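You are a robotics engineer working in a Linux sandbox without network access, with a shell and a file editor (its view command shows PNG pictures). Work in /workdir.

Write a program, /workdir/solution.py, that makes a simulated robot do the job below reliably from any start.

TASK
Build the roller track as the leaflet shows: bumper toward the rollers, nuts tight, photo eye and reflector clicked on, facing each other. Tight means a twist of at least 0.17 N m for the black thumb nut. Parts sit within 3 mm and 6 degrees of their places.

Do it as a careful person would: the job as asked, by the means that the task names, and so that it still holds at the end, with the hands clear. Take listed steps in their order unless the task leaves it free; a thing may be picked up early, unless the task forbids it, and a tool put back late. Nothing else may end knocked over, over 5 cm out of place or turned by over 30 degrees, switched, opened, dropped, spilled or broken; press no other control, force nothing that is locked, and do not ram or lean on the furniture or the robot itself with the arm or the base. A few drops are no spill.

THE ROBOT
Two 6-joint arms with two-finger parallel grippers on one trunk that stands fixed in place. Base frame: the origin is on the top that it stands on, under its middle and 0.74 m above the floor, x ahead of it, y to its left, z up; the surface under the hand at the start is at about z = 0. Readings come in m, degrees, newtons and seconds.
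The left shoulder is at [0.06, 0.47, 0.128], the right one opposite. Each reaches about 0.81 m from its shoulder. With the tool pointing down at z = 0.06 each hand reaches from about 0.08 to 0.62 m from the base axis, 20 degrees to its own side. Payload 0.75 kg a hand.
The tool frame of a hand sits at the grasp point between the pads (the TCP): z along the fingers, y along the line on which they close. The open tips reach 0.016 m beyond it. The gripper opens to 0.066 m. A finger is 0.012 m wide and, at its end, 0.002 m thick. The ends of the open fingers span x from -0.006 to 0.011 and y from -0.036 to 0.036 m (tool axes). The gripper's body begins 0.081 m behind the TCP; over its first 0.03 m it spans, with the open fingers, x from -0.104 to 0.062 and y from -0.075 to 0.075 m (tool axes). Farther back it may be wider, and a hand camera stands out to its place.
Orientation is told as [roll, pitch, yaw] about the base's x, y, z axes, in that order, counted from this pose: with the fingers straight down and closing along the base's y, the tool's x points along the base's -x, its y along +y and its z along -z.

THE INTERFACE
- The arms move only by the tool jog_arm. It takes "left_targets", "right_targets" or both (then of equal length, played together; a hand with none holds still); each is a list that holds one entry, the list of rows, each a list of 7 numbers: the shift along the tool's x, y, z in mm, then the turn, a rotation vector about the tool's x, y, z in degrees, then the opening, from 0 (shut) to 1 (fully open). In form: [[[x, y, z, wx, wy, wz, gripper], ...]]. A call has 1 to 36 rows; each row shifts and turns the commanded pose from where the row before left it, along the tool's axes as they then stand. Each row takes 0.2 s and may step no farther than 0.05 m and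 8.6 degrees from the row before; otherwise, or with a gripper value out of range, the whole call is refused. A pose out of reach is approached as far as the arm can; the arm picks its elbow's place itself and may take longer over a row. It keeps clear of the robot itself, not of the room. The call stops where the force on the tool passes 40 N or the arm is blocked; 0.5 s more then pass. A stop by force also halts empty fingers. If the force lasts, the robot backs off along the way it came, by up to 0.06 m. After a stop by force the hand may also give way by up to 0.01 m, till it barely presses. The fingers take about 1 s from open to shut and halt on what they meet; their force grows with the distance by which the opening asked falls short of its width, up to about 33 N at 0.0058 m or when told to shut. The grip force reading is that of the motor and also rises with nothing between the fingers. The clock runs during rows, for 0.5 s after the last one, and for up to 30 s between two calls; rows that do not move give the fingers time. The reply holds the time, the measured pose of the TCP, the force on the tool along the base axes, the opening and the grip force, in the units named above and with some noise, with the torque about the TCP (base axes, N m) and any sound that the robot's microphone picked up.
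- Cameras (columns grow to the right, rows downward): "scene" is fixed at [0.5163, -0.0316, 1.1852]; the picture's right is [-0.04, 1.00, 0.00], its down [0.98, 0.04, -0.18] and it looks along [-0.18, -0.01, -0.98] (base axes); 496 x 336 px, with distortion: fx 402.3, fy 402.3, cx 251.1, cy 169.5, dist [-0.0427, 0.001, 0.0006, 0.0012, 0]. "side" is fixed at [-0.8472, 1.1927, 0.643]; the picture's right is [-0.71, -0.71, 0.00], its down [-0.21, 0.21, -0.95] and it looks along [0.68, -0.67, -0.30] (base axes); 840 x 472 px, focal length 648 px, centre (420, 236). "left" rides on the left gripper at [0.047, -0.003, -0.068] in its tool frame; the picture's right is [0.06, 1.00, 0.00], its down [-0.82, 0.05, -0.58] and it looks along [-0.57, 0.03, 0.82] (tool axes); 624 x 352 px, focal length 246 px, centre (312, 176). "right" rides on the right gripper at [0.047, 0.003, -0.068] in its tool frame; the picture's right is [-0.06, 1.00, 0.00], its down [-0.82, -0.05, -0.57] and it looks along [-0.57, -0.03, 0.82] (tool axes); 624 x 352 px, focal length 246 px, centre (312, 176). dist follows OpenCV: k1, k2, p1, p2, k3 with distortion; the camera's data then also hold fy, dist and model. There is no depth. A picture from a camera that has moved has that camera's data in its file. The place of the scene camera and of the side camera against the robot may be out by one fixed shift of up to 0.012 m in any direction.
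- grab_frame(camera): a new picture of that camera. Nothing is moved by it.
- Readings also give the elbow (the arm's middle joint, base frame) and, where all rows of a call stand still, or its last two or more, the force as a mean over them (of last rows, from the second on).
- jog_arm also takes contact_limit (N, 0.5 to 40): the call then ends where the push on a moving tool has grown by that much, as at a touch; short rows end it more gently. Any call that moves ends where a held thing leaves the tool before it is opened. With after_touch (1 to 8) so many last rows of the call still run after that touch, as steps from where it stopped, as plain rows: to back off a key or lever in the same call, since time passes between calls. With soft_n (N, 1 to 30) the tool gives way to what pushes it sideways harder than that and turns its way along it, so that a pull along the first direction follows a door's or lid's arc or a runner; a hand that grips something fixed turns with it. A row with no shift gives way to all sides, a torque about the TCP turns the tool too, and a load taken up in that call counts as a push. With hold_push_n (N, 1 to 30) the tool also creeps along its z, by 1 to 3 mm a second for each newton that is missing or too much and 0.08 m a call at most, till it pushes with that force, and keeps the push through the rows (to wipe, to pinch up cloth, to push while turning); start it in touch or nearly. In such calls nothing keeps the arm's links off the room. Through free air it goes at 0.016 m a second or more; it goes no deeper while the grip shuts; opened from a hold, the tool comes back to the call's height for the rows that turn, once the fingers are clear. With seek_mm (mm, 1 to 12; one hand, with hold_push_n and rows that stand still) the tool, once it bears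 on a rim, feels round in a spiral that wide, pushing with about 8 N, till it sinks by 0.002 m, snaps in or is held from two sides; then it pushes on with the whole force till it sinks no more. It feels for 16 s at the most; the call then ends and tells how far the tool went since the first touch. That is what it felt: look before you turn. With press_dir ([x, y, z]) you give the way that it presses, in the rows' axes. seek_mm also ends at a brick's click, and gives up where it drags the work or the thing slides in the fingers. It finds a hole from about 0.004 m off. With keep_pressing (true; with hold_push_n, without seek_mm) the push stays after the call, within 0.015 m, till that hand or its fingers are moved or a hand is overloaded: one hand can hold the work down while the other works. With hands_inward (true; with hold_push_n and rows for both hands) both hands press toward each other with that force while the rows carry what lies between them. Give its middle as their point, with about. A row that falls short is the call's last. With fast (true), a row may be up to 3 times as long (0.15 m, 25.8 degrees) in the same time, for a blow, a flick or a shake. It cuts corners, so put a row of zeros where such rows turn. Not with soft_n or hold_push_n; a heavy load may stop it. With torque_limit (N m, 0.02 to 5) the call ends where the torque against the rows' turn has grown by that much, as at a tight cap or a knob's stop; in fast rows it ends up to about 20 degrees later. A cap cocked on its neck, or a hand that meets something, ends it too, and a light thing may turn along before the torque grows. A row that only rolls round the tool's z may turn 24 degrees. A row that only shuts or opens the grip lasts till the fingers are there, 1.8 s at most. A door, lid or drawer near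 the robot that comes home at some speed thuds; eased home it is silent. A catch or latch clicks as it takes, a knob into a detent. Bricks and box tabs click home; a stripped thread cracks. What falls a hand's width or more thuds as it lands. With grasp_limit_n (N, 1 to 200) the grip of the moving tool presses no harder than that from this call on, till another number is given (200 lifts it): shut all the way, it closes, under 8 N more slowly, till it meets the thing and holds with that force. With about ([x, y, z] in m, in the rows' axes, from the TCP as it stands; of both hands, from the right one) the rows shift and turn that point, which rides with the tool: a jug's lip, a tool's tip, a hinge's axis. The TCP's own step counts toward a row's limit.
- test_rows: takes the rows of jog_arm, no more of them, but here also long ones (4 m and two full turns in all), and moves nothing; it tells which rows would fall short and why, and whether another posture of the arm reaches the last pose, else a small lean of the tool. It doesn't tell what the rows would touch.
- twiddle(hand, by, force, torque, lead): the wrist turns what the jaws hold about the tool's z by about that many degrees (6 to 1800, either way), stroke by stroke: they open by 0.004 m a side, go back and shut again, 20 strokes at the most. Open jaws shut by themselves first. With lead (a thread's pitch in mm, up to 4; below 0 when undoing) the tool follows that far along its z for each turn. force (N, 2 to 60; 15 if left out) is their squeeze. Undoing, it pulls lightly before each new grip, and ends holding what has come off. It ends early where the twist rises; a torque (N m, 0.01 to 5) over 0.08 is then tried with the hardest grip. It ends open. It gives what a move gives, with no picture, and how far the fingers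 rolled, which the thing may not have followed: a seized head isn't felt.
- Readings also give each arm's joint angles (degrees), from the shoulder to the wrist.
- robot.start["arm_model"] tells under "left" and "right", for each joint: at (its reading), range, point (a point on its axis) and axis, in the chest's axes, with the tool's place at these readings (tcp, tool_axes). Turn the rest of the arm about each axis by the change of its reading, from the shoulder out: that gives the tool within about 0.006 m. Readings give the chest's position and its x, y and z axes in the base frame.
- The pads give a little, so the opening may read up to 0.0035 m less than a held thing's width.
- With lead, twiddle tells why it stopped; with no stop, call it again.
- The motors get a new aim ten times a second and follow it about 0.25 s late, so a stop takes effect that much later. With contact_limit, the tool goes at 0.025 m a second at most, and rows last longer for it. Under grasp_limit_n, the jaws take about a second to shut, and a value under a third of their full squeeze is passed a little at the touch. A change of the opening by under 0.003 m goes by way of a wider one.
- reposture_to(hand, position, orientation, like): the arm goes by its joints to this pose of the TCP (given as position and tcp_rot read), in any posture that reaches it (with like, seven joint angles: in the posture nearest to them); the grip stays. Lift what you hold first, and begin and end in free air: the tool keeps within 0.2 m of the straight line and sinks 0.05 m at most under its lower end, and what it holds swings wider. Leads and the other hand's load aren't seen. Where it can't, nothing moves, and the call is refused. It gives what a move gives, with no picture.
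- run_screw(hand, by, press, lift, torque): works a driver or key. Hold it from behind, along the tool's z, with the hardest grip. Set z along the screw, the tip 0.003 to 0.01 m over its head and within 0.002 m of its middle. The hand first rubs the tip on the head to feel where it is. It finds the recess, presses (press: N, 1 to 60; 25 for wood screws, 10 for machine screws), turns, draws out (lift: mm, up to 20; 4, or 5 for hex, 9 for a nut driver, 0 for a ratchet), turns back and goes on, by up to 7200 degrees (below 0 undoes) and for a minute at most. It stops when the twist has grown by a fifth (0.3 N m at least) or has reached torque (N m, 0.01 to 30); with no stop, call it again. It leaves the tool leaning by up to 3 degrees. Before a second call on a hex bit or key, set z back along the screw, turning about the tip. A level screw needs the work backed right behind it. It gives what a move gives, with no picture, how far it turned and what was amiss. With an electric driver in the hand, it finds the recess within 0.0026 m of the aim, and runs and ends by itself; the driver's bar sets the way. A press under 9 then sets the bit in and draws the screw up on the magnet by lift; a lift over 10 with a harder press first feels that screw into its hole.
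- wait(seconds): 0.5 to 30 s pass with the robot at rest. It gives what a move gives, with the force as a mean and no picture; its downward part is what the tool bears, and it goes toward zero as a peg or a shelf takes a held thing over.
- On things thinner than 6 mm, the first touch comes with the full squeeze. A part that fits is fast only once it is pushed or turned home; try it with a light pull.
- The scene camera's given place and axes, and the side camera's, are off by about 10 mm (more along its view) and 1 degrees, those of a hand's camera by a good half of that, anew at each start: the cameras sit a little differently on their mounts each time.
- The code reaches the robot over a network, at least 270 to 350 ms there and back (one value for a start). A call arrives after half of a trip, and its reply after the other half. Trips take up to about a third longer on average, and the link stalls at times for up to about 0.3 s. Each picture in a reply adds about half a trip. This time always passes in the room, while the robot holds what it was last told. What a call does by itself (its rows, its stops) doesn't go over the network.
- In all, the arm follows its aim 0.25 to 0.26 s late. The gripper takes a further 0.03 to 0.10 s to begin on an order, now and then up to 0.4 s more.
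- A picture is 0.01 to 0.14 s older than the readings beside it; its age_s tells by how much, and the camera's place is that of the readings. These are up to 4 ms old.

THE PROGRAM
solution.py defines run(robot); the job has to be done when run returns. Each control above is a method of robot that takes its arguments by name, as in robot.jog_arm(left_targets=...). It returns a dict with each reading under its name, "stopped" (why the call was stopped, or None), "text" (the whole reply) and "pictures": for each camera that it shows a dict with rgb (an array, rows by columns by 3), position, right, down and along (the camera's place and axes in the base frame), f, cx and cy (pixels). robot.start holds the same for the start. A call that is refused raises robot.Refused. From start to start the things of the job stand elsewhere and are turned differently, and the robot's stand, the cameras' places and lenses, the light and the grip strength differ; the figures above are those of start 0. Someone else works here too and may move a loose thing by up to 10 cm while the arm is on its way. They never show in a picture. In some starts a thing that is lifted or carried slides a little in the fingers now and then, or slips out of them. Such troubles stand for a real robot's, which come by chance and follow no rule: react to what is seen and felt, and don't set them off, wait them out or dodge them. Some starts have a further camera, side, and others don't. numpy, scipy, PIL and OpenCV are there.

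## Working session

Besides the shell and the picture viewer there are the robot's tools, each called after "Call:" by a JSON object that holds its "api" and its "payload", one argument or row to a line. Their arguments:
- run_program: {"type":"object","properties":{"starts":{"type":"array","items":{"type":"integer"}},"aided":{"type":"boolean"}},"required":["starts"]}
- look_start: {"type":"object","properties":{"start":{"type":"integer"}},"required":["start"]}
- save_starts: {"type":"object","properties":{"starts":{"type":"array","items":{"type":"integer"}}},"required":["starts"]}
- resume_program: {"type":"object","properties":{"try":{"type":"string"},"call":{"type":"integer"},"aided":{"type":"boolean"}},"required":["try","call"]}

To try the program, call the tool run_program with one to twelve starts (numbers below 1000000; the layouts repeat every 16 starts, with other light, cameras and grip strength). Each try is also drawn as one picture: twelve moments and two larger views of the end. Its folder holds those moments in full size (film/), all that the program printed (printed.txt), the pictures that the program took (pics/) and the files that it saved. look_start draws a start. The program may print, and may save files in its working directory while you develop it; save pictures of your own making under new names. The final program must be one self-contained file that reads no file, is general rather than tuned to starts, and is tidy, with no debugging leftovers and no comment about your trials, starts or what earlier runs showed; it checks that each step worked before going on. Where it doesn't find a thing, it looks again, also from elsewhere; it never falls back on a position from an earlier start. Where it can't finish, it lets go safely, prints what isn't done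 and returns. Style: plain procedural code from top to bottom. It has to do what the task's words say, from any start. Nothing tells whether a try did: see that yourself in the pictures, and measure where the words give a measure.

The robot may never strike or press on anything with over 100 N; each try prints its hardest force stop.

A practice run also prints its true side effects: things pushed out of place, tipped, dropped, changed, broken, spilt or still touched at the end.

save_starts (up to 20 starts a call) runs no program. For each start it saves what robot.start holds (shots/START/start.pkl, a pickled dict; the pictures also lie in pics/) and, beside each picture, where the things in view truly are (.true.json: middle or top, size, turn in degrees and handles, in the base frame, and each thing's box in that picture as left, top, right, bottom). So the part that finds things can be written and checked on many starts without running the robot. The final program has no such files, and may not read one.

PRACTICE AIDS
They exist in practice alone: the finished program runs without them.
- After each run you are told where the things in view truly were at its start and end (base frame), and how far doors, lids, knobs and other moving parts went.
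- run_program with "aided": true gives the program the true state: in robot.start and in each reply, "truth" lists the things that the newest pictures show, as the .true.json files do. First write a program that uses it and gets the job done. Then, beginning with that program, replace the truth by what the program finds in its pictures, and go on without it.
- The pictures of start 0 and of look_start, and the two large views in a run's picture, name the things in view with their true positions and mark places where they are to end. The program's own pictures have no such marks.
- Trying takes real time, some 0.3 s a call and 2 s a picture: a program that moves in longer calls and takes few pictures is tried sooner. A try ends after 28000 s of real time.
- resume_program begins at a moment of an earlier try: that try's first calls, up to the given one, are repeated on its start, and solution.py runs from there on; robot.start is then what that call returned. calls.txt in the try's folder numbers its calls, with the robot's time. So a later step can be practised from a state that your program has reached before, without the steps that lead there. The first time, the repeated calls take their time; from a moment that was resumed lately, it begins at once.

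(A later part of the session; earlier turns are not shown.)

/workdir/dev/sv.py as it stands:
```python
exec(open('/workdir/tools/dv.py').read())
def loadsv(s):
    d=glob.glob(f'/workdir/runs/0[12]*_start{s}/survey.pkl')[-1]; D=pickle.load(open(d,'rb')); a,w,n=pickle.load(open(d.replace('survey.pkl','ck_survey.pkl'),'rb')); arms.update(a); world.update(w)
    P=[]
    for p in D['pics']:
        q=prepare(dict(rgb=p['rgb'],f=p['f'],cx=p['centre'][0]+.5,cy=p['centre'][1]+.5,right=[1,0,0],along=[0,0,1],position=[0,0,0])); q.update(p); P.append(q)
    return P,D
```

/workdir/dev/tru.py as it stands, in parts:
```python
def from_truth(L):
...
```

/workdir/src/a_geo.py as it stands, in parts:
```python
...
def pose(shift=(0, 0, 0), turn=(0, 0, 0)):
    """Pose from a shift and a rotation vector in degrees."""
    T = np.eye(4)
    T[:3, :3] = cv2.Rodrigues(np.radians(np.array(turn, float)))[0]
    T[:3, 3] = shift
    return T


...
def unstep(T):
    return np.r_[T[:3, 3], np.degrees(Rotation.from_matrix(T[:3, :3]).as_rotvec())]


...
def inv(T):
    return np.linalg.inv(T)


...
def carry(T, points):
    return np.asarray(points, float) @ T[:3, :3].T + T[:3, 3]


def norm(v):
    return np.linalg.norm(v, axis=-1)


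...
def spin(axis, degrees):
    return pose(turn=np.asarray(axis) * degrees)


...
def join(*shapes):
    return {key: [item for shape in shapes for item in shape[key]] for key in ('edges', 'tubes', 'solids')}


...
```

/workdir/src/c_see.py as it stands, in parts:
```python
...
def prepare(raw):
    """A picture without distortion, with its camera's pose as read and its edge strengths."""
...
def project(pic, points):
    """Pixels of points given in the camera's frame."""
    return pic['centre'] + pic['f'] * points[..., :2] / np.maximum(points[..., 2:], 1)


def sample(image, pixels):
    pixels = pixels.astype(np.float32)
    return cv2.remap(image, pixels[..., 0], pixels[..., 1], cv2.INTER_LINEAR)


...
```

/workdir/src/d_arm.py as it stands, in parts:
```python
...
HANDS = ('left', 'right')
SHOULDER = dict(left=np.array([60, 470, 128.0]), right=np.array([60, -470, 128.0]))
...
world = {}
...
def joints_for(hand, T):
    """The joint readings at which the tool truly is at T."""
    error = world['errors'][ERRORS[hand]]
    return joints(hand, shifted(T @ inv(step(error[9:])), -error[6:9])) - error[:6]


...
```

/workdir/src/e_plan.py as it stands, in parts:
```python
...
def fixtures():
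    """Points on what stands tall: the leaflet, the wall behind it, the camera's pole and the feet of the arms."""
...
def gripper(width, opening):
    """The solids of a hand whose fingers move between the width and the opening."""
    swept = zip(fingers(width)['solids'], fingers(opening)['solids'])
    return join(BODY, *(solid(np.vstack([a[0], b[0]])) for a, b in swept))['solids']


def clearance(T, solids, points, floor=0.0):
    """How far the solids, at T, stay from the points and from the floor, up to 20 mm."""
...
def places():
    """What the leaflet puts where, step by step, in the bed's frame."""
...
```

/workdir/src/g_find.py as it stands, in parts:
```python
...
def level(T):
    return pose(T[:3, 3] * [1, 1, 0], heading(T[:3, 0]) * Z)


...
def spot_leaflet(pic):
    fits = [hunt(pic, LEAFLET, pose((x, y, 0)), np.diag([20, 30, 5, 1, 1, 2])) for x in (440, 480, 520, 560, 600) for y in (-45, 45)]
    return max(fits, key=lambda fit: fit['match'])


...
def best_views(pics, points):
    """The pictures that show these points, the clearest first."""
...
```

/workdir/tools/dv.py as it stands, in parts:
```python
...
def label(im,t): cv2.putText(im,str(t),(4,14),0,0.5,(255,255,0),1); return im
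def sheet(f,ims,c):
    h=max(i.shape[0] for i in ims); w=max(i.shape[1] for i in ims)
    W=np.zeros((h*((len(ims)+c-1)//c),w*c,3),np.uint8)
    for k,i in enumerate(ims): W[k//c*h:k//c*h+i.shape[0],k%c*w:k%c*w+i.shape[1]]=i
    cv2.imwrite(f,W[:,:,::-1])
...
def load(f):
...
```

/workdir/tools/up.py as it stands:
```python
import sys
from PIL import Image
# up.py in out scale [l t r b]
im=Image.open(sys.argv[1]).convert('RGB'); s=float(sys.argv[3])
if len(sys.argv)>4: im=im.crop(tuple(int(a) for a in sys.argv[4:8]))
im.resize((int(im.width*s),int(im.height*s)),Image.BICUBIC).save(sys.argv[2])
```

```bash
cd /workdir && cut -c1-200 runs/013_start0/log.txt | tail -90; ls runs/016_start0; cat dev/tru.py
```

```text
[0 0s]   p0 LEAFLET m0.30 n273 [ 31.38 -34.88  -0.14   0.75   0.38   3.13] sd [1.5 2.4 3.8 1.1 0.4 0.3] 0.1s
[0 0s]   p0 LEAFLET m0.78 n228 [ 29.7  -13.25   1.78  -0.89   1.07  -1.67] sd [0.5 1.6 4.7 0.5 0.3 0.2] 0.1s
[0 0s]   p0 LEAFLET m0.78 n233 [-10.27 -13.29   1.68  -0.89   1.05  -1.65] sd [0.5 1.6 4.7 0.5 0.3 0.2] 0.1s
[4 11s] mount 0.9172352820064136 [ 1.08  2.09 -6.41 -0.3  -0.38 -0.09]
[4 11s]   p1 BED m0.64 n943 [-3.36 -2.93 -0.88 -0.25  1.25  0.28] sd [0.3 0.1 0.4 0.4 0.2 0.1] 0.5s
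[6 16s]   p2 BED m0.64 n906 [ 1.42  1.29  0.    0.53 -0.26  0.12] sd [0.3 0.5 0.9 0.4 0.3 0.1] 0.1s
[8 22s]   p3 BED m0.68 n871 [-0.12  0.78  0.1   0.13 -0.02 -0.08] sd [0.2 0.1 0.4 0.5 0.2 0.1] 0.1s
[11 31s] mount 0.9142266738597941 [ 2.28  0.03  9.31 -0.47  0.18 -0.26]
[11 31s]   p4 BED m0.66 n716 [ 6.48 -8.46 -1.45 -1.14 -3.9  -0.26] sd [0.3 0.2 0.4 0.3 0.2 0.1] 0.5s
[13 36s]   p5 BED m0.63 n1028 [-1.   -1.07  0.47 -0.03 -0.08 -0.02] sd [0.2 0.2 0.5 0.3 0.2 0.1] 0.1s
[15 43s]   p6 BED m0.62 n1056 [-0.93  0.05  0.07  0.05 -0.01 -0.03] sd [0.2 0.1 0.3 0.3 0.1 0.1] 0.1s
[16 47s] CHECKPOINT cal
[16 47s] PLAN strip left 2.1682993063356113 True [426. 314.   8.]
[18 54s]   p7 STRIP m0.76 n329 [ 3.69  2.06  1.99 -0.15  0.02  0.59] sd [0.1 0.3 0.5 0.8 0.3 0.1] 0.2s
[18 54s]   p7 STRIP m0.70 n319 [-3.61 -1.81  1.93  0.22  0.02 -0.21] sd [0.1 0.3 0.4 0.5 0.3 0.1] 0.0s
[18 54s]   p7 RAIL m0.81 n122 [-3.85 -1.63  1.23  0.7  -0.41 -0.07] sd [0.4 1.  3.2 0.6 1.7 0.6] 0.0s
[18 54s] hold 0.0 30
[21 58s] at grip [ 0.52 -0.58  0.69 -0.02  0.21  0.08]
[22 60s] closed 13.299999999999999 14
[24 62s]   p8 STRIP m0.68 n229 [-0.22 -0.36 -0.22 -0.2   0.11 -0.49] sd [0.1 0.2 0.4 0.7 0.3 0.1] 0.1s
[28 75s]   p9 STRIP m0.67 n336 [-0.3   0.6   0.7   0.26 -0.11  0.09] sd [0.1 0.3 0.6 1.  0.4 0.1] 0.1s
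[30 79s] at grip [ 0.68 -0.81 -0.32 -0.16  0.05 -0.14]
[31 80s] closed 13.299999999999999 14
[36 91s]   p10 STRIP m0.68 n259 [-0.39 -0.03 -0.07 -0.09  0.09 -0.07] sd [0.1 0.3 0.4 0.8 0.3 0.1] 0.1s
[36 91s] place 1.3991650638582676 30 lean 30.067048851487414
[40 110s]   p11 STRIP m0.68 n258 [-0.02  0.02 -0.17 -0.01 -0.16  0.01] sd [0.1 0.3 0.4 0.8 0.3 0.1] 0.1s
[40 110s]   p11 BED m0.63 n426 [ 0.66 -0.56 -0.4  -0.09 -0.02 -0.14] sd [0.2 0.2 0.5 0.3 0.2 0.1] 0.0s
[42 112s]   p12 STRIP m0.75 n258 [ 0.   -0.03  0.24  0.04  0.16  0.06] sd [0.1 0.3 0.4 0.8 0.3 0.1] 0.1s
[42 112s]   p12 BED m0.58 n503 [ 0.33 -0.11  0.29 -0.06 -0.03  0.02] sd [0.2 0.1 0.3 0.3 0.2 0.1] 0.0s
[44 114s] hover True [ 0.3  -0.45 52.75  0.3  -0.05 52.71]
[45 116s] down [ 0.08 -0.46 41.13  0.08 -0.2  40.49] [0.4 2.8 4. ]
[46 116s]   p13 STRIP m0.73 n258 [-0.    0.01  0.02  0.07  0.02  0.  ] sd [0.1 0.3 0.4 0.8 0.3 0.1] 0.1s
[46 116s]   p13 BED m0.61 n393 [ 0.25 -0.37  0.17 -0.11 -0.01 -0.01] sd [0.2 0.1 0.2 0.3 0.2 0.1] 0.0s
[46 116s] seen [ 0.02 -0.85 41.    0.02 -0.76 40.54]
[47 119s] seated [ 0.51  0.85 -0.11  0.51  0.69 -0.74] [-1.6  1.4  9. ]
[50 123s]   p14 BED m0.67 n390 [ 0.16 -0.32  0.28 -0.   -0.01 -0.01] sd [0.2 0.1 0.2 0.1 0.2 0.1] 0.1s
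[50 123s]   p14 STRIP m0.75 n368 [-0.17 -0.72 -0.52 -0.02  0.06  0.08] sd [0.1 0.3 0.3 1.  0.3 0.1] 0.0s
[50 123s] result True [ 0.17  0.88 -0.41  0.17  0.57 -0.62]
[50 123s] PLAN strip left 0.8055625157899171 False [454.39 249.19   9.93]
[54 137s]   p15 STRIP m0.79 n348 [ 0.1   0.68 -0.07  0.02  0.22  0.06] sd [0.3 0.3 0.6 0.9 0.3 0.1] 0.1s
[54 137s]   p15 STOP m0.62 n153 [-1.68 -1.94 -1.09  0.25  0.21 -0.18] sd [0.9 0.2 0.7 0.3 1.3 0.5] 0.1s
[54 137s] hold 0.2643338446851325 24
[59 143s] at grip [ 1.23 -1.9  -0.62  0.02 -0.11  0.16]
[60 145s] closed 13.299999999999999 14
[62 147s]   p16 STRIP m0.72 n303 [ 0.68  0.02 -0.61  0.02 -0.18 -0.17] sd [0.2 0.2 0.3 0.8 0.2 0.1] 0.1s
[62 147s] place 0.0007999037685003391 30 lean 0.08444601382271302
[65 159s]   p17 STRIP m0.72 n301 [0.02 0.15 0.12 0.31 0.04 0.02] sd [0.2 0.3 0.3 0.8 0.2 0.1] 0.1s
[65 159s]   p17 BED m0.67 n556 [ 0.37 -0.36  0.37 -0.16  0.02  0.07] sd [0.2 0.5 0.9 0.6 0.3 0.2] 0.0s
[67 161s]   p18 STRIP m0.70 n302 [ 0.06  0.02 -0.05  0.06 -0.02 -0.02] sd [0.2 0.3 0.3 0.9 0.2 0.1] 0.1s
[67 161s]   p18 BED m0.67 n365 [-0.18 -0.05 -0.06 -0.04 -0.03  0.15] sd [0.2 0.3 0.4 0.4 0.2 0.1] 0.0s
[70 164s] hover True [-0.18 -0.42 51.99 -0.18 -0.25 52.18]
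[71 166s] down [ 0.05 -0.48 39.76  0.05 -0.01 39.85] [ 0.7 -2.5  4.5]
[72 166s]   p19 STRIP m0.70 n301 [-0.03 -0.01  0.06  0.04  0.03  0.02] sd [0.2 0.3 0.3 1.  0.2 0.1] 0.1s
[72 166s]   p19 BED m0.68 n306 [-0.16 -0.01 -0.02  0.01 -0.05  0.06] sd [0.1 0.2 0.3 0.4 0.2 0.1] 0.0s
[72 166s] seen [-0.01 -0.77 39.62 -0.01 -0.51 39.76]
[73 169s] seated [ 1.17 -0.5   0.69  1.17 -0.15  0.74] [ 3.1 -4.1 12.7]
[76 173s]   p20 BED m0.58 n438 [ 0.15  0.28  0.16 -0.   -0.02  0.05] sd [0.1 0.2 0.3 0.2 0.2 0.1] 0.1s
[76 173s]   p20 STRIP m0.69 n322 [-0.71  0.84  0.71 -0.03  0.18 -0.12] sd [0.4 0.5 0.7 1.5 0.3 0.1] 0.0s
[76 173s] result True [ 0.7  -1.05  1.04  0.71 -0.62  0.39]
[76 173s] CHECKPOINT s0
[76 173s] PLAN orange roller right 0.13993525549803984 False [ 411. -171.   14.]
[80 189s]   p21 ROLLER m0.07 n137 [-8.39 -1.26  7.04 -0.    1.81  1.45] sd [ 4.5  0.3  4.6 99.9  3.   0.5] 0.1s
[80 189s] PLAN orange roller right 0.14133445974913217 False [ 411. -171.   14.]
[82 192s]   p22 ROLLER m0.13 n170 [-12.51  -7.24   7.88  -0.     0.58  -1.23] sd [  0.5   0.3   2.  100.    2.    0.4] 0.1s
[82 192s] PLAN orange roller right 0.14133752256546814 False [ 411. -171.   14.]
[84 194s]   p23 ROLLER m0.17 n157 [-11.72  -7.26   7.64   0.     1.04   0.28] sd [ 0.4  0.3  2.3 99.8  1.9  0.4] 0.1s
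[84 194s] Traceback (most recent call last):
  File "solution.py", line 1100, in run
    try: f(_R(robot))
         ~^^^^^^^^^^^
  File "solution.py", line 1144, in run
    hand,thing=fetch(name,place)
               ~~~~~^^^^^^^^^^^^
  File "solution.py", line 1133, in fetch
    else: raise Exception('no take')
          ^^^^^^^^^^^^^^^^^^^^^^^^^^
Exception: no take

calls.txt
ck_eye.pkl
film
film.png
log.txt
p001.pkl
p002.pkl
p003.pkl
p004.pkl
p005.pkl
p006.pkl
p007.pkl
p008.pkl
p009.pkl
p010.pkl
p011.pkl
p012.pkl
p013.pkl
p014.pkl
p015.pkl
p016.pkl
p017.pkl
p018.pkl
p019.pkl
pics
printed.txt
solution.py
def from_truth(L):
    world['things']=[]
    for t in L:
        c=np.array(t['centre'])*1000; n=t['name']; R=pose(c,(0,0,t['yaw']))
        if 'bed' in n: world['bed']=R@pose((-13.5,0,-33)); continue
        k={'white bearing strip':'strip','teal guide rail':'rail','steel roller':'steel roller','orange brake roller':'orange roller','yellow end stop':'end stop','black thumb nut':'nut'}[n]
        T={'strip':R@pose((0,0,-10)),'rail':R@pose((0,0,-6)),'end stop':R@pose((0,0,-26),(0,0,180))@pose(turn=(0,0,-90))@pose((0,-3,0)),'nut':R@pose((0,0,-6.5))}.get(k,R@pose(turn=(0,0,90)))
        if k=='end stop': T=pose(c-[0,3,26],(0,0,t['yaw']+90))
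        world['things'].append(dict(kind=k,on='table',pose=T))
```

```bash
cd /workdir && grep -n -i "twiddle\|NUT \|nut \[" runs/014_start0/log.txt | cut -c1-420 | tail -14; echo; grep -B1 -A0 "ROLLED" runs/015_start0/log.txt | grep -v '^--' | cut -c1-200; grep "NUT \[" runs/015_start0/log.txt | cut -c1-80; echo; grep -B1 "ROLLED" runs/016_start0/log.txt | grep -v '^--'| cut -c1-200;  grep "NUT \[" runs/016_start0/log.txt | cut -c1-120; ls /tmp/things*.pkl; cat dev/plan1.py
```

```text
97:[163 337s] nut in hand [   3.02   -0.08   20.64   88.56 -153.55   -2.23]
105:[167 341s]   p24 NUT m0.52 n70 [ 0.2   0.46  0.21 -0.27  0.07 -0.01] sd [  0.6   0.7   0.9   1.5   1.9 100. ] 0.1s
108:[168 428s]   > twiddle {'hand': 'right', 'by': 720, 'force': 15, 'torque': 0.25, 'lead': 1} F [-0.5, -1.0, 0.2] M [0.02, -0.04, -0.02] open 0.0659 0.1 fingers rolled: 431.0 / strokes: 6 / stopped: the twist at the wrist rose to the torque asked for
111:[169 428s]   p25 NUT m0.48 n91 [1.05 1.72 9.98 1.61 0.59 0.05] sd [ 0.4  0.5  0.5  1.4  1.6 32.5] 0.0s
112:[169 428s] nut [-0.8   0.68  4.48]
113:[170 521s]   > twiddle {'hand': 'right', 'by': 720, 'force': 15, 'torque': 0.25, 'lead': 1} F [-1.0, -1.3, 0.2] M [0.02, -0.06, 0.07] open 0.0659 0.1 fingers rolled: 124.0 / strokes: 5 / stopped: the twist at the wrist rose to the torque asked for
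116:[171 521s]   p26 NUT m0.55 n90 [0.63 0.01 0.59 0.45 0.26 0.02] sd [ 0.4  0.4  0.5  1.1  1.4 79.7] 0.1s
117:[171 521s] nut [-0.9   0.03  5.06]
118:[172 536s]   > twiddle {'hand': 'right', 'by': 720, 'force': 15, 'torque': 0.25, 'lead': 1} F [1.3, 1.9, 1.4] M [-0.13, -0.03, 0.1] open 0.0402 0.1 fingers rolled: 0.0 / strokes: 2 / stopped: the twist at the wrist rose to the torque asked for
121:[173 536s]   p27 NUT m0.53 n91 [-0.19 -0.01 -0.   -0.02  0.1  -0.01] sd [ 0.3  0.4  0.4  1.2  1.3 89.4] 0.0s
122:[173 536s] nut [-0.86  0.22  5.06]
123:[174 549s]   > twiddle {'hand': 'right', 'by': 720, 'force': 15, 'torque': 0.25, 'lead': 1} F [-0.2, 0.4, -0.1] M [-0.05, -0.04, 0.01] open 0.0374 0.1 fingers rolled: 0.0 / strokes: 2 / stopped: the twist at the wrist rose to the torque asked for
126:[175 549s]   p28 NUT m0.54 n90 [-0.   -0.26  0.13 -0.01  0.16 -0.02] sd [ 0.3  0.4  0.4  1.2  1.2 83.8] 0.1s
127:[175 549s] nut [-1.09  0.29  5.22]

[172 356s]   > jog_arm {'torque_limit': 0.12} F [0.3, 2.0, 0.8] M [-0.15, 0.14, 0.02] open 0.0218 9.5 
[172 356s] ROLLED 279.72477668246336 [-0.5   0.79 23.95]
[181 372s]   > jog_arm {'torque_limit': 0.12} F [-0.3, 3.6, -0.6] M [-0.15, 0.18, -0.01] open 0.0218 10.1 
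[181 372s] ROLLED 279.43697767331366 [-0.6   1.27 24.65]
[188 387s]   > jog_arm {'torque_limit': 0.12} F [0.2, 0.9, 4.1] M [-0.2, -0.05, 0.08] open 0.0218 9.5 
[188 387s] ROLLED 279.32926362495164 [-0.59  0.17 22.55]
[193 399s]   > jog_arm {'torque_limit': 0.12} F [2.3, 4.9, 3.3] M [0.02, -0.13, 0.05] open 0.0218 10.0 
[193 399s] ROLLED 279.2577152564203 [-0.34 -0.87 21.06]
[200 413s]   > jog_arm {'torque_limit': 0.12} F [-0.9, -2.4, -1.0] M [-0.17, 0.16, 0.0] open 0.0218 10.0 
[200 413s] ROLLED 279.2647418507481 [-0.82  2.03 21.19]
[207 428s]   > jog_arm {'torque_limit': 0.12} F [0.6, 1.7, -0.6] M [-0.15, 0.04, 0.1] open 0.0218 9.5 
[207 428s] ROLLED 279.26568831265627 [-0.54 -0.73 19.79]
[213 441s]   > jog_arm {'torque_limit': 0.12} F [-2.1, -3.7, 0.4] M [-0.18, 0.14, 0.02] open 0.0218 10.0 
[213 441s] ROLLED 279.6316512475558 [-0.55  1.44 19.94]
[219 455s]   > jog_arm {'torque_limit': 0.12} F [4.4, 7.6, 0.2] M [-0.27, 0.21, 0.16] open 0.0218 11.0 
[219 455s] ROLLED 278.3302572198647 [-0.63 -0.84 18.94]
[227 468s]   > jog_arm {'torque_limit': 0.12} F [-2.5, -1.7, 1.5] M [0.15, -0.08, 0.02] open 0.0086 1.3 stopped in row 7 (right hand): the torque grew by the amount asked; the commanded pose is now th
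[227 468s] ROLLED 97.85370063034169 [  2.68 -10.87  19.83]
[169 344s] NUT [-0.17  0.25  5.43]
[174 357s] NUT [-0.31  0.16  4.51]
[183 374s] NUT [-0.08  0.33  3.54]
[190 389s] NUT [-0.32  0.46  2.98]
[195 401s] NUT [-0.3   0.58  2.05]
[202 415s] NUT [-0.35  0.59  1.42]
[209 430s] NUT [-0.52  0.31  0.29]
[215 442s] NUT [-0.21  0.68  0.04]
[221 456s] NUT [-0.16  0.64 -0.84]
[229 470s] NUT [-0.37  1.93 -0.22]

[216 461s]   > jog_arm {'torque_limit': 0.2} F [7.6, 14.1, -2.0] M [-0.34, 0.36, 0.01] open 0.0215 32.9 
[216 461s] ROLLED 276.2870482272866 [ 0.   -2.54 19.12]
[224 491s]   > jog_arm {'torque_limit': 0.2} F [4.2, 8.5, -4.6] M [0.17, -0.17, 0.22] open 0.0211 33.1 
[224 491s] ROLLED 274.5764092943556 [-0.24 -1.16 19.87]
[230 508s]   > jog_arm {'torque_limit': 0.2} F [-0.6, -2.7, -0.4] M [0.12, 0.09, 0.36] open 0.0215 33.1 
[230 508s] ROLLED 36.855071394478436 [ 0.34  1.04 19.66]
[236 518s]   > jog_arm {'torque_limit': 0.3} F [-1.6, -4.8, -3.5] M [0.2, -0.05, 0.11] open 0.0215 32.7 
[236 518s] ROLLED 38.164410594797644 [ 0.62  1.81 19.78]
[243 530s]   > jog_arm {'torque_limit': 0.45} F [1.4, 2.8, 7.3] M [-0.33, 0.28, 0.64] open 0.0222 32.9 
[243 530s] ROLLED 35.071842268551435 [-2.28 -0.77 19.91]
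[218 462s] NUT [-0.42  0.49 -0.37] [320.41 -12.63   0.     0.     0.     9.55]
[226 492s] NUT [-0.32  0.77 -0.48] [320.23 -12.9    0.     0.     0.     9.61]
[232 509s] NUT [ 0.22  0.72 -0.72] [320.32 -13.24   0.     0.     0.     9.49]
[238 520s] NUT [ 0.08  0.75 -0.65] [320.13 -13.29   0.     0.     0.     9.47]
[245 531s] NUT [ 0.25  0.71 -0.78] [320.17 -13.3    0.     0.     0.     9.45]
/tmp/things28.pkl
/tmp/things29.pkl
/tmp/things31.pkl
/tmp/things32.pkl
/tmp/things36.pkl
/tmp/things37.pkl
/tmp/things39.pkl
/tmp/things41.pkl
exec(open('/workdir/tools/dv.py').read())
exec(open('/workdir/dev/tru.py').read())
for s in map(int,sys.argv[1:]):
    seen={}
    for f in sorted(glob.glob(f'shots/{s}/pics/*.true.json')):
        for t in json.load(open(f))['things']: seen[(t['name'],tuple(t['centre']))]=t
    sc=prepare(pickle.load(open(f'shots/{s}/start.pkl','rb'))['pictures']['scene'])
    world.update(errors=np.zeros(33),pole=sc['pose'][:3,3],leaflet=pose((540,0,0))); from_truth(list(seen.values())); world['fixtures']=fixtures()
    t0=time.time(); out=[]
    for stepk in places()[:1]+places()[2:4]:
        stepk=sorted(stepk,key=lambda p:-norm((world['bed']@p[1])[:2,3]-SHOULDER['right' if 'ro' in p[0] else 'left'][:2]))
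        for name,T in stepk:
            c=[plan_move(t,world['bed']@T,6 if name!='nut' else 25) or plan_handover(t,world['bed']@T) for t in world['things'] if t['kind']==name and t['on']=='table']
            if not c: continue
            c=[p for p in c if p]
            if not c: out.append(name[:3]+':NONE'); world['things'].append(dict(kind=name,on='bed',pose=T)); continue
            p=min(c,key=lambda p:p['cost']); lean=lambda T:angle(T[:3,2],-Z)
            out.append(f"{name[:3]}:{p['hand'][0]}{p['cost']:.1f}/{lean(where(p['thing'])@p['grip']):.0f},{'H%.0f,%.0f,%.0f'%(p['grip'][0,3],p['then']['grip'][0,3],lean(p['then']['grip'])) if 'then' in p else ''},g{(p['opening']-p['width'])/2:.0f}")
            if name!='nut': p['thing'].update(on='bed',pose=T)
    print(s,f'{time.time()-t0:.0f}s',' '.join(out))
```

```bash
cd /workdir && cat > /tmp/r.py <<'E'
exec(open('/workdir/tools/dv.py').read())
exec(open('/workdir/dev/tru.py').read())
for s in range(16):
    seen={}
    for f in sorted(glob.glob(f'shots/{s}/pics/*.true.json')):
        for t in json.load(open(f))['things']: seen[(t['name'],tuple(t['centre']))]=t
    sc=prepare(pickle.load(open(f'shots/{s}/start.pkl','rb'))['pictures']['scene'])
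    world.update(errors=np.zeros(33),pole=sc['pose'][:3,3]); from_truth(list(seen.values()))
    world['leaflet']=level(spot_leaflet(sc)['pose']); world['fixtures']=fixtures()
    o=[]
    for n,P in places()[4]:
        p=(world['bed']@P)[:3,3]; r=[]
        for h in HANDS:
            T=pose(p+20*Z,180*Y); T=T@spin(Z,-joints_for(h,T)[5])
            free=''.join('.' if clearance(T@spin(Z,a),gripper(0,66),world['fixtures'])>12 else 'x' for a in range(-160,161,10))
            r.append((joints_for(h,T)[2],h[0],max(map(len,free.split('x')))*10-10,norm((p-SHOULDER[h])[:2])))
        b=max(r); o.append(f"{b[1]} d{b[3]:.0f} el{b[0]:.0f} arc{b[2]}")
    print(s,unstep(world['bed'])[[0,1,5]].round(),'leaf',world['leaflet'][:2,3].round(),' | '.join(o))
E
python /tmp/r.py
```

```text
0 [322.  -9.   9.] leaf [539. -31.] r d416 el87 arc200 | l d456 el76 arc70 | r d558 el36 arc320 | l d534 el49 arc320
1 [293.  11.  17.] leaf [547.  41.] r d417 el87 arc320 | l d442 el80 arc50 | r d571 el27 arc320 | l d483 el68 arc320
2 [294.  54. 180.] leaf [478.  38.] l d488 el66 arc320 | r d570 el28 arc320 | l d374 el97 arc320 | r d477 el70 arc320
3 [311.  -7. -91.] leaf [544. -21.] l d415 el87 arc320 | l d490 el65 arc320 | r d404 el90 arc320 | r d476 el70 arc320
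4 [265. -52. -90.] leaf [470. -61.] l d440 el80 arc320 | l d497 el63 arc320 | r d342 el105 arc320 | r d413 el88 arc320
5 [312. -10. -88.] leaf [503. -36.] l d419 el86 arc320 | l d486 el67 arc320 | r d401 el91 arc320 | r d480 el69 arc320
6 [325.  39.   5.] leaf [530. -54.] r d465 el73 arc320 | l d406 el90 arc320 | r d588 el7 arc320 | l d510 el58 arc320
7 [255.  58. -87.] leaf [474. -17.] l d334 el106 arc320 | l d396 el92 arc320 | r d442 el80 arc190 | r d503 el61 arc320
8 [297.  -4. -88.] leaf [514.  -6.] l d407 el89 arc320 | l d472 el71 arc320 | r d400 el91 arc320 | r d475 el70 arc320
9 [303.   7. -91.] leaf [503.  31.] l d399 el91 arc320 | l d474 el71 arc320 | r d413 el88 arc320 | r d481 el68 arc320
10 [312. -48. -92.] leaf [570. -68.] l d453 el77 arc320 | l d525 el53 arc320 | r d369 el99 arc320 | r d445 el79 arc320
11 [317. -16. -90.] leaf [549.   6.] l d427 el84 arc320 | l d499 el62 arc320 | r d398 el92 arc320 | r d474 el70 arc320
12 [217. -64.   4.] leaf [498.   7.] r d339 el105 arc70 | r d466 el73 arc-10 | r d438 el81 arc320 | l d528 el51 arc320
13 [314.   4. -90.] leaf [516. -39.] l d407 el89 arc320 | l d481 el68 arc320 | r d415 el87 arc320 | r d488 el66 arc320
14 [315.  48. -90.] leaf [539.  76.] l d370 el98 arc320 | l d451 el78 arc320 | r d454 el77 arc320 | r d522 el54 arc320
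15 [ 271.    0. -101.] leaf [537.  -8.] l d392 el93 arc320 | l d480 el69 arc320 | r d400 el91 arc320 | r d437 el82 arc320
```

```bash
cd /workdir && python tools/up.py start0/pics/000_side.png v/a.png 2 150 60 700 400; ls shots/12/pics shots/1/pics
```

```text
shots/1/pics:
000_left.json
000_left.png
000_left.true.json
000_right.json
000_right.png
000_right.true.json
000_scene.json
000_scene.png
000_scene.true.json
000_side.json
000_side.png
000_side.true.json

shots/12/pics:
000_left.json
000_left.png
000_left.true.json
000_right.json
000_right.png
000_right.true.json
000_scene.json
000_scene.png
000_scene.true.json
000_side.json
000_side.png
000_side.true.json
```

View /workdir/v/a.png

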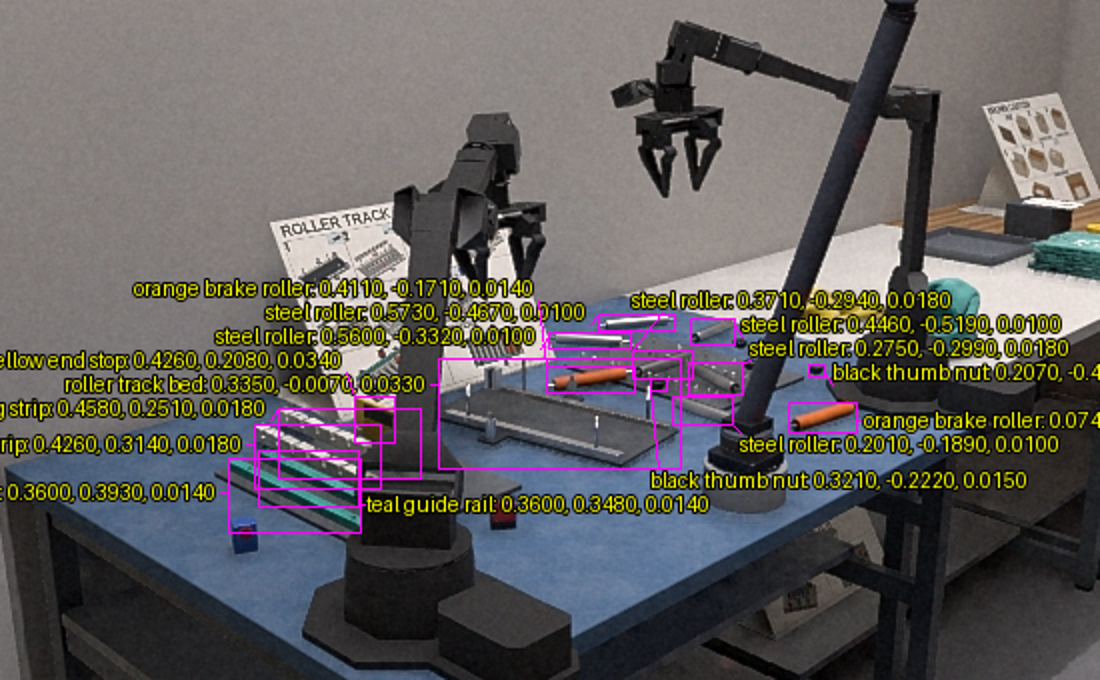

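```bash
cd /workdir && cat > /tmp/r.py <<'E'
exec(open('/workdir/tools/dv.py').read())
ims=[]
for s in range(16):
    P=pickle.load(open(f'shots/{s}/start.pkl','rb'))['pictures']
    if 'side' in P:
        p=prepare(P['side']); print(s,p['pose'][:3,3],np.array(P['scene']['position']))
        if s==0:
            for px in ((522,270),(560,170),(601,60)):
                r=p['pose'][:3,:3]@np.r_[(np.array(px)-p['centre'])/p['f'],1]; e=p['pose'][:3,3]; print(e-r*e[1]/r[1])
        im=p['rgb'].copy()
        for a,c in (([0,0,600],(0,255,0)),(np.array(P['scene']['position'])*1000,(255,0,0))):
            q=project(p,carry(inv(p['pose']),np.array([[0,0,60],a]))).astype(int); cv2.line(im,tuple(map(int,q[0])),tuple(map(int,q[1])),c,1)
        ims.append(label(cv2.resize(im,None,fx=.62,fy=.62,interpolation=cv2.INTER_AREA),s))
sheet('v/a.png',ims[:6],3)
E
python /tmp/r.py
```

```text
0 [-847.2 1192.7  643. ] [ 0.52 -0.03  1.19]
[ 4.17  0.   97.3 ]
[-82.27   0.   352.02]
[-159.6     0.    585.01]
1 [-152.6  821.1  537.8] [0.35 0.09 1.2 ]
2 [-483.  1116.4  581.6] [0.01 0.13 1.15]
3 [ -72.6 -948.   443.5] [ 0.19 -0.19  1.55]
4 [-246.9  790.1  345.7] [ 0.01 -0.    1.17]
5 [  518.3 -1039.7   385. ] [-0.28 -0.02  1.53]
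6 [-53.1 883.3 454.6] [0.05 0.2  1.12]
7 [ -13.7 -894.7  485. ] [0.32 0.17 1.18]
8 [-74.2 549.1 908.7] [ 0.44 -0.16  1.2 ]
9 [-185.4  741.6  540.1] [-0.16  0.18  1.4 ]
10 [  -2.9 -958.8  581.8] [-0.01 -0.22  1.19]
11 [-321.5 1144.7  644. ] [0.44 0.04 1.2 ]
12 [ -22.  -915.7  495.9] [ 0.03 -0.3   1.08]
13 [  522.1 -1271.4   685.7] [-0.03  0.21  1.13]
14 [ -20.3 -874.9  327.7] [0.07 0.   1.16]
15 [ 38.7 900.8 351.2] [ 0.06 -0.09  1.1 ]
```

View /workdir/v/a.png

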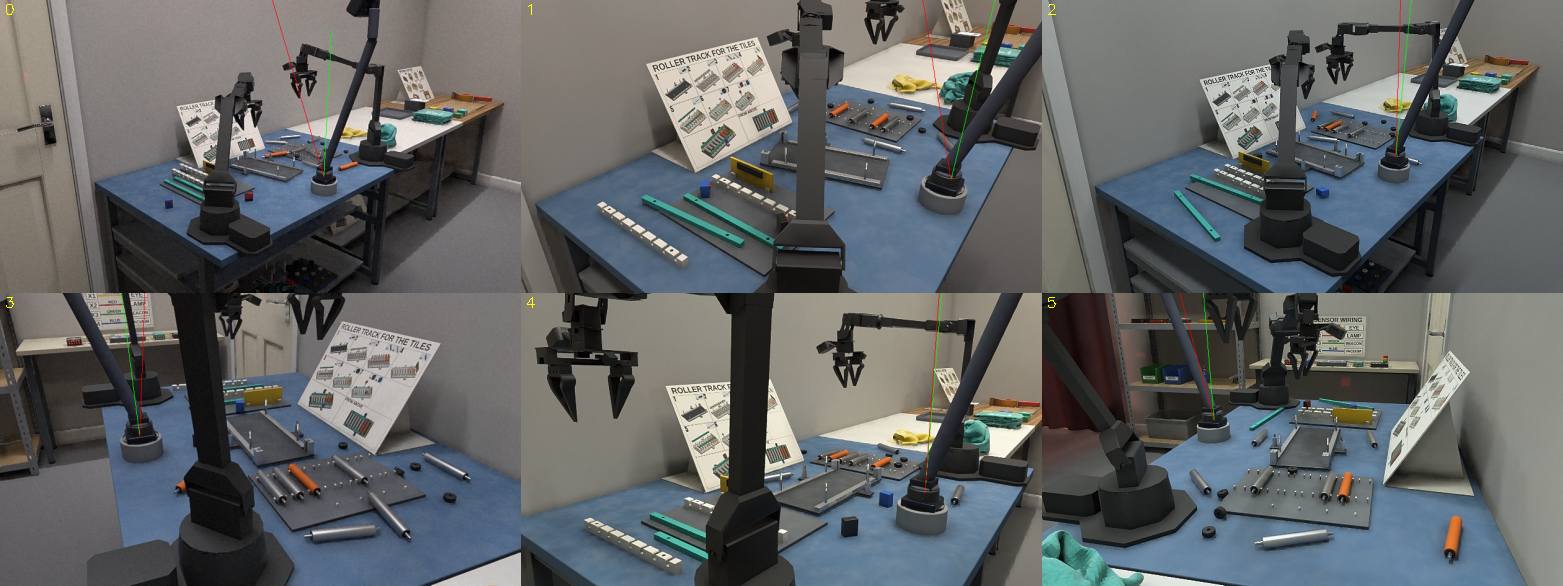

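```bash
cd /workdir && sed -i 's/sheet(.v\/a.png.,ims\[:6\],3)/sheet("v\/a.png",[cv2.resize(i,None,fx=.6,fy=.6,interpolation=cv2.INTER_AREA) for i in ims[6:]],5)/' /tmp/r.py && python /tmp/r.py >/dev/null; python - <<'E'
import cv2
a=cv2.imread('/workdir/shots/3/pics/000_side.png')[240:400,390:760]; b=cv2.imread('/workdir/shots/5/pics/000_side.png')[240:400,240:610]
import numpy as np
cv2.imwrite('/workdir/v/b.png',cv2.resize(np.hstack([a,b]),None,fx=2.1,fy=2.1,interpolation=cv2.INTER_CUBIC))
E
```

```text
(no output)
```

View /workdir/v/a.png

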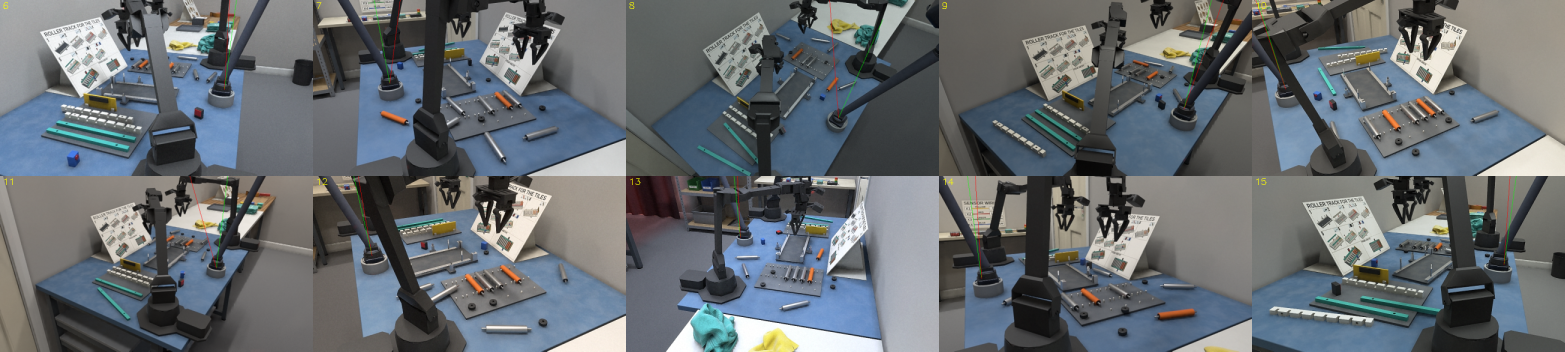

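View /workdir/v/b.png

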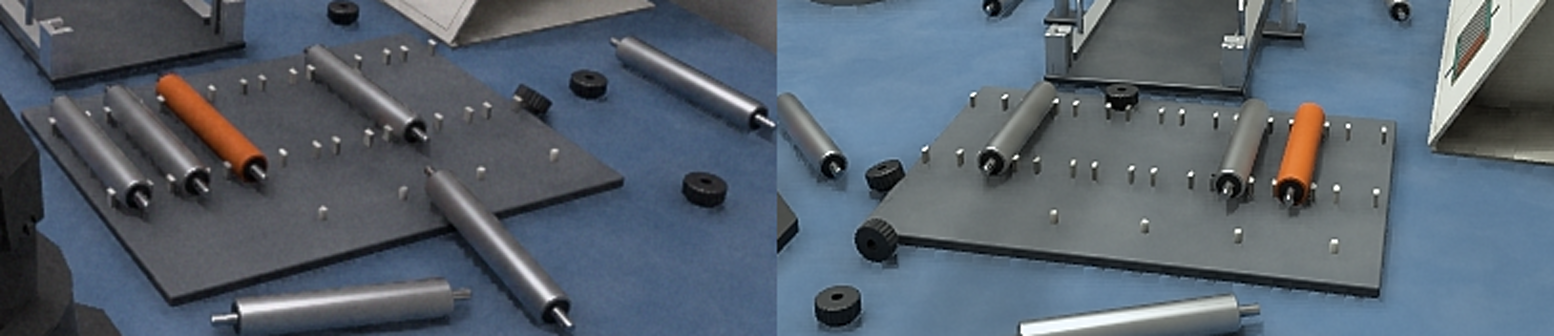

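```bash
cd /workdir && cat > /tmp/r.py <<'E'
exec(open('/workdir/dev/sv.py').read())
ims=[]
for s in (28,31):
    P,D=loadsv(s); th=pickle.load(open(f'/tmp/things{s}.pkl','rb'))
    r=[t for t in th if t['kind']=='orange roller' and t['pose'][2,3]>14][0]; T=level(r['pose']); print(r['pose'][:3,3])
    v=best_views(P,carry(T,np.array([[0,0,10.],[40,0,10],[-40,0,10]])))[:2]
    for p in v:
        g=np.dstack([*np.mgrid[-90:90:.5,-90:90:.5],np.full((360,360),8.)])
        im=sample(p['rgb'],project(p,carry(inv(p['pose'])@T,g))); im=(255*(im/255.)**.7).astype(np.uint8)
        for x in range(-80,81,20): cv2.line(im,(0,180+2*x),(8,180+2*x),(255,255,0),1)
        ims.append(label(im,str(carry(inv(T),p['pose'][:3,3]).round())))
sheet('v/a.png',ims,4)
E
python /tmp/r.py
```

```text
[ 447.37 -301.66   15.41]Traceback (most recent call last):
  File "/tmp/r.py", line 5, in <module>
    r=[t for t in th if t['kind']=='orange roller' and t['pose'][2,3]>14][0]; T=level(r['pose']); print(r['pose'][:3,3])
      ~~~~~~~~~~~~~~~~~~~~~~~~~~~~~~~~~~~~~~~~~~~~~~~~~~~~~~~~~~~~~~~~~~~^^^
IndexError: list index out of range
```

View /workdir/v/a.png

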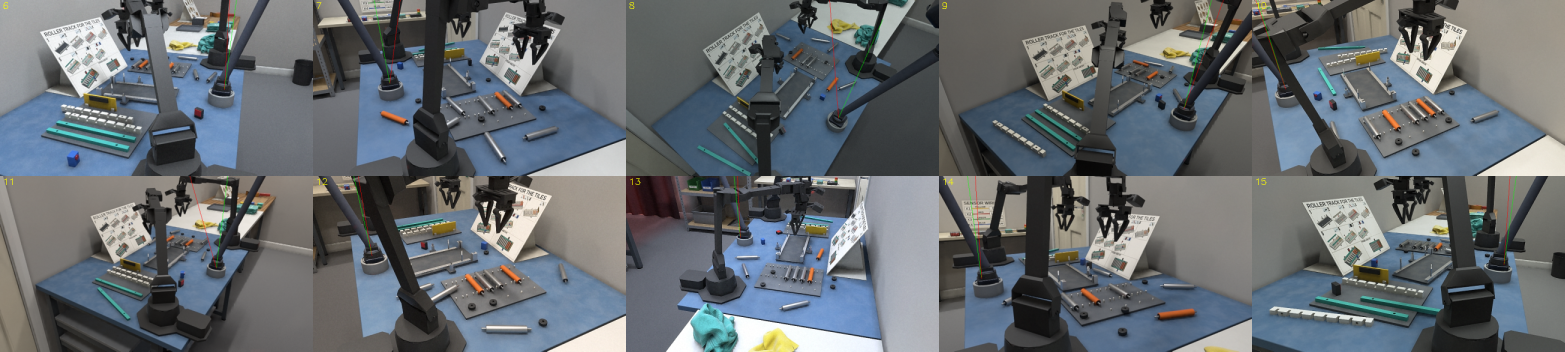

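```bash
cd /workdir && sed -i 's/for s in (28,31)/for s in (28,29)/' /tmp/r.py && python /tmp/r.py
```

```text
[ 447.37 -301.66   15.41]
[ 446.18 -297.35   15.08]
```

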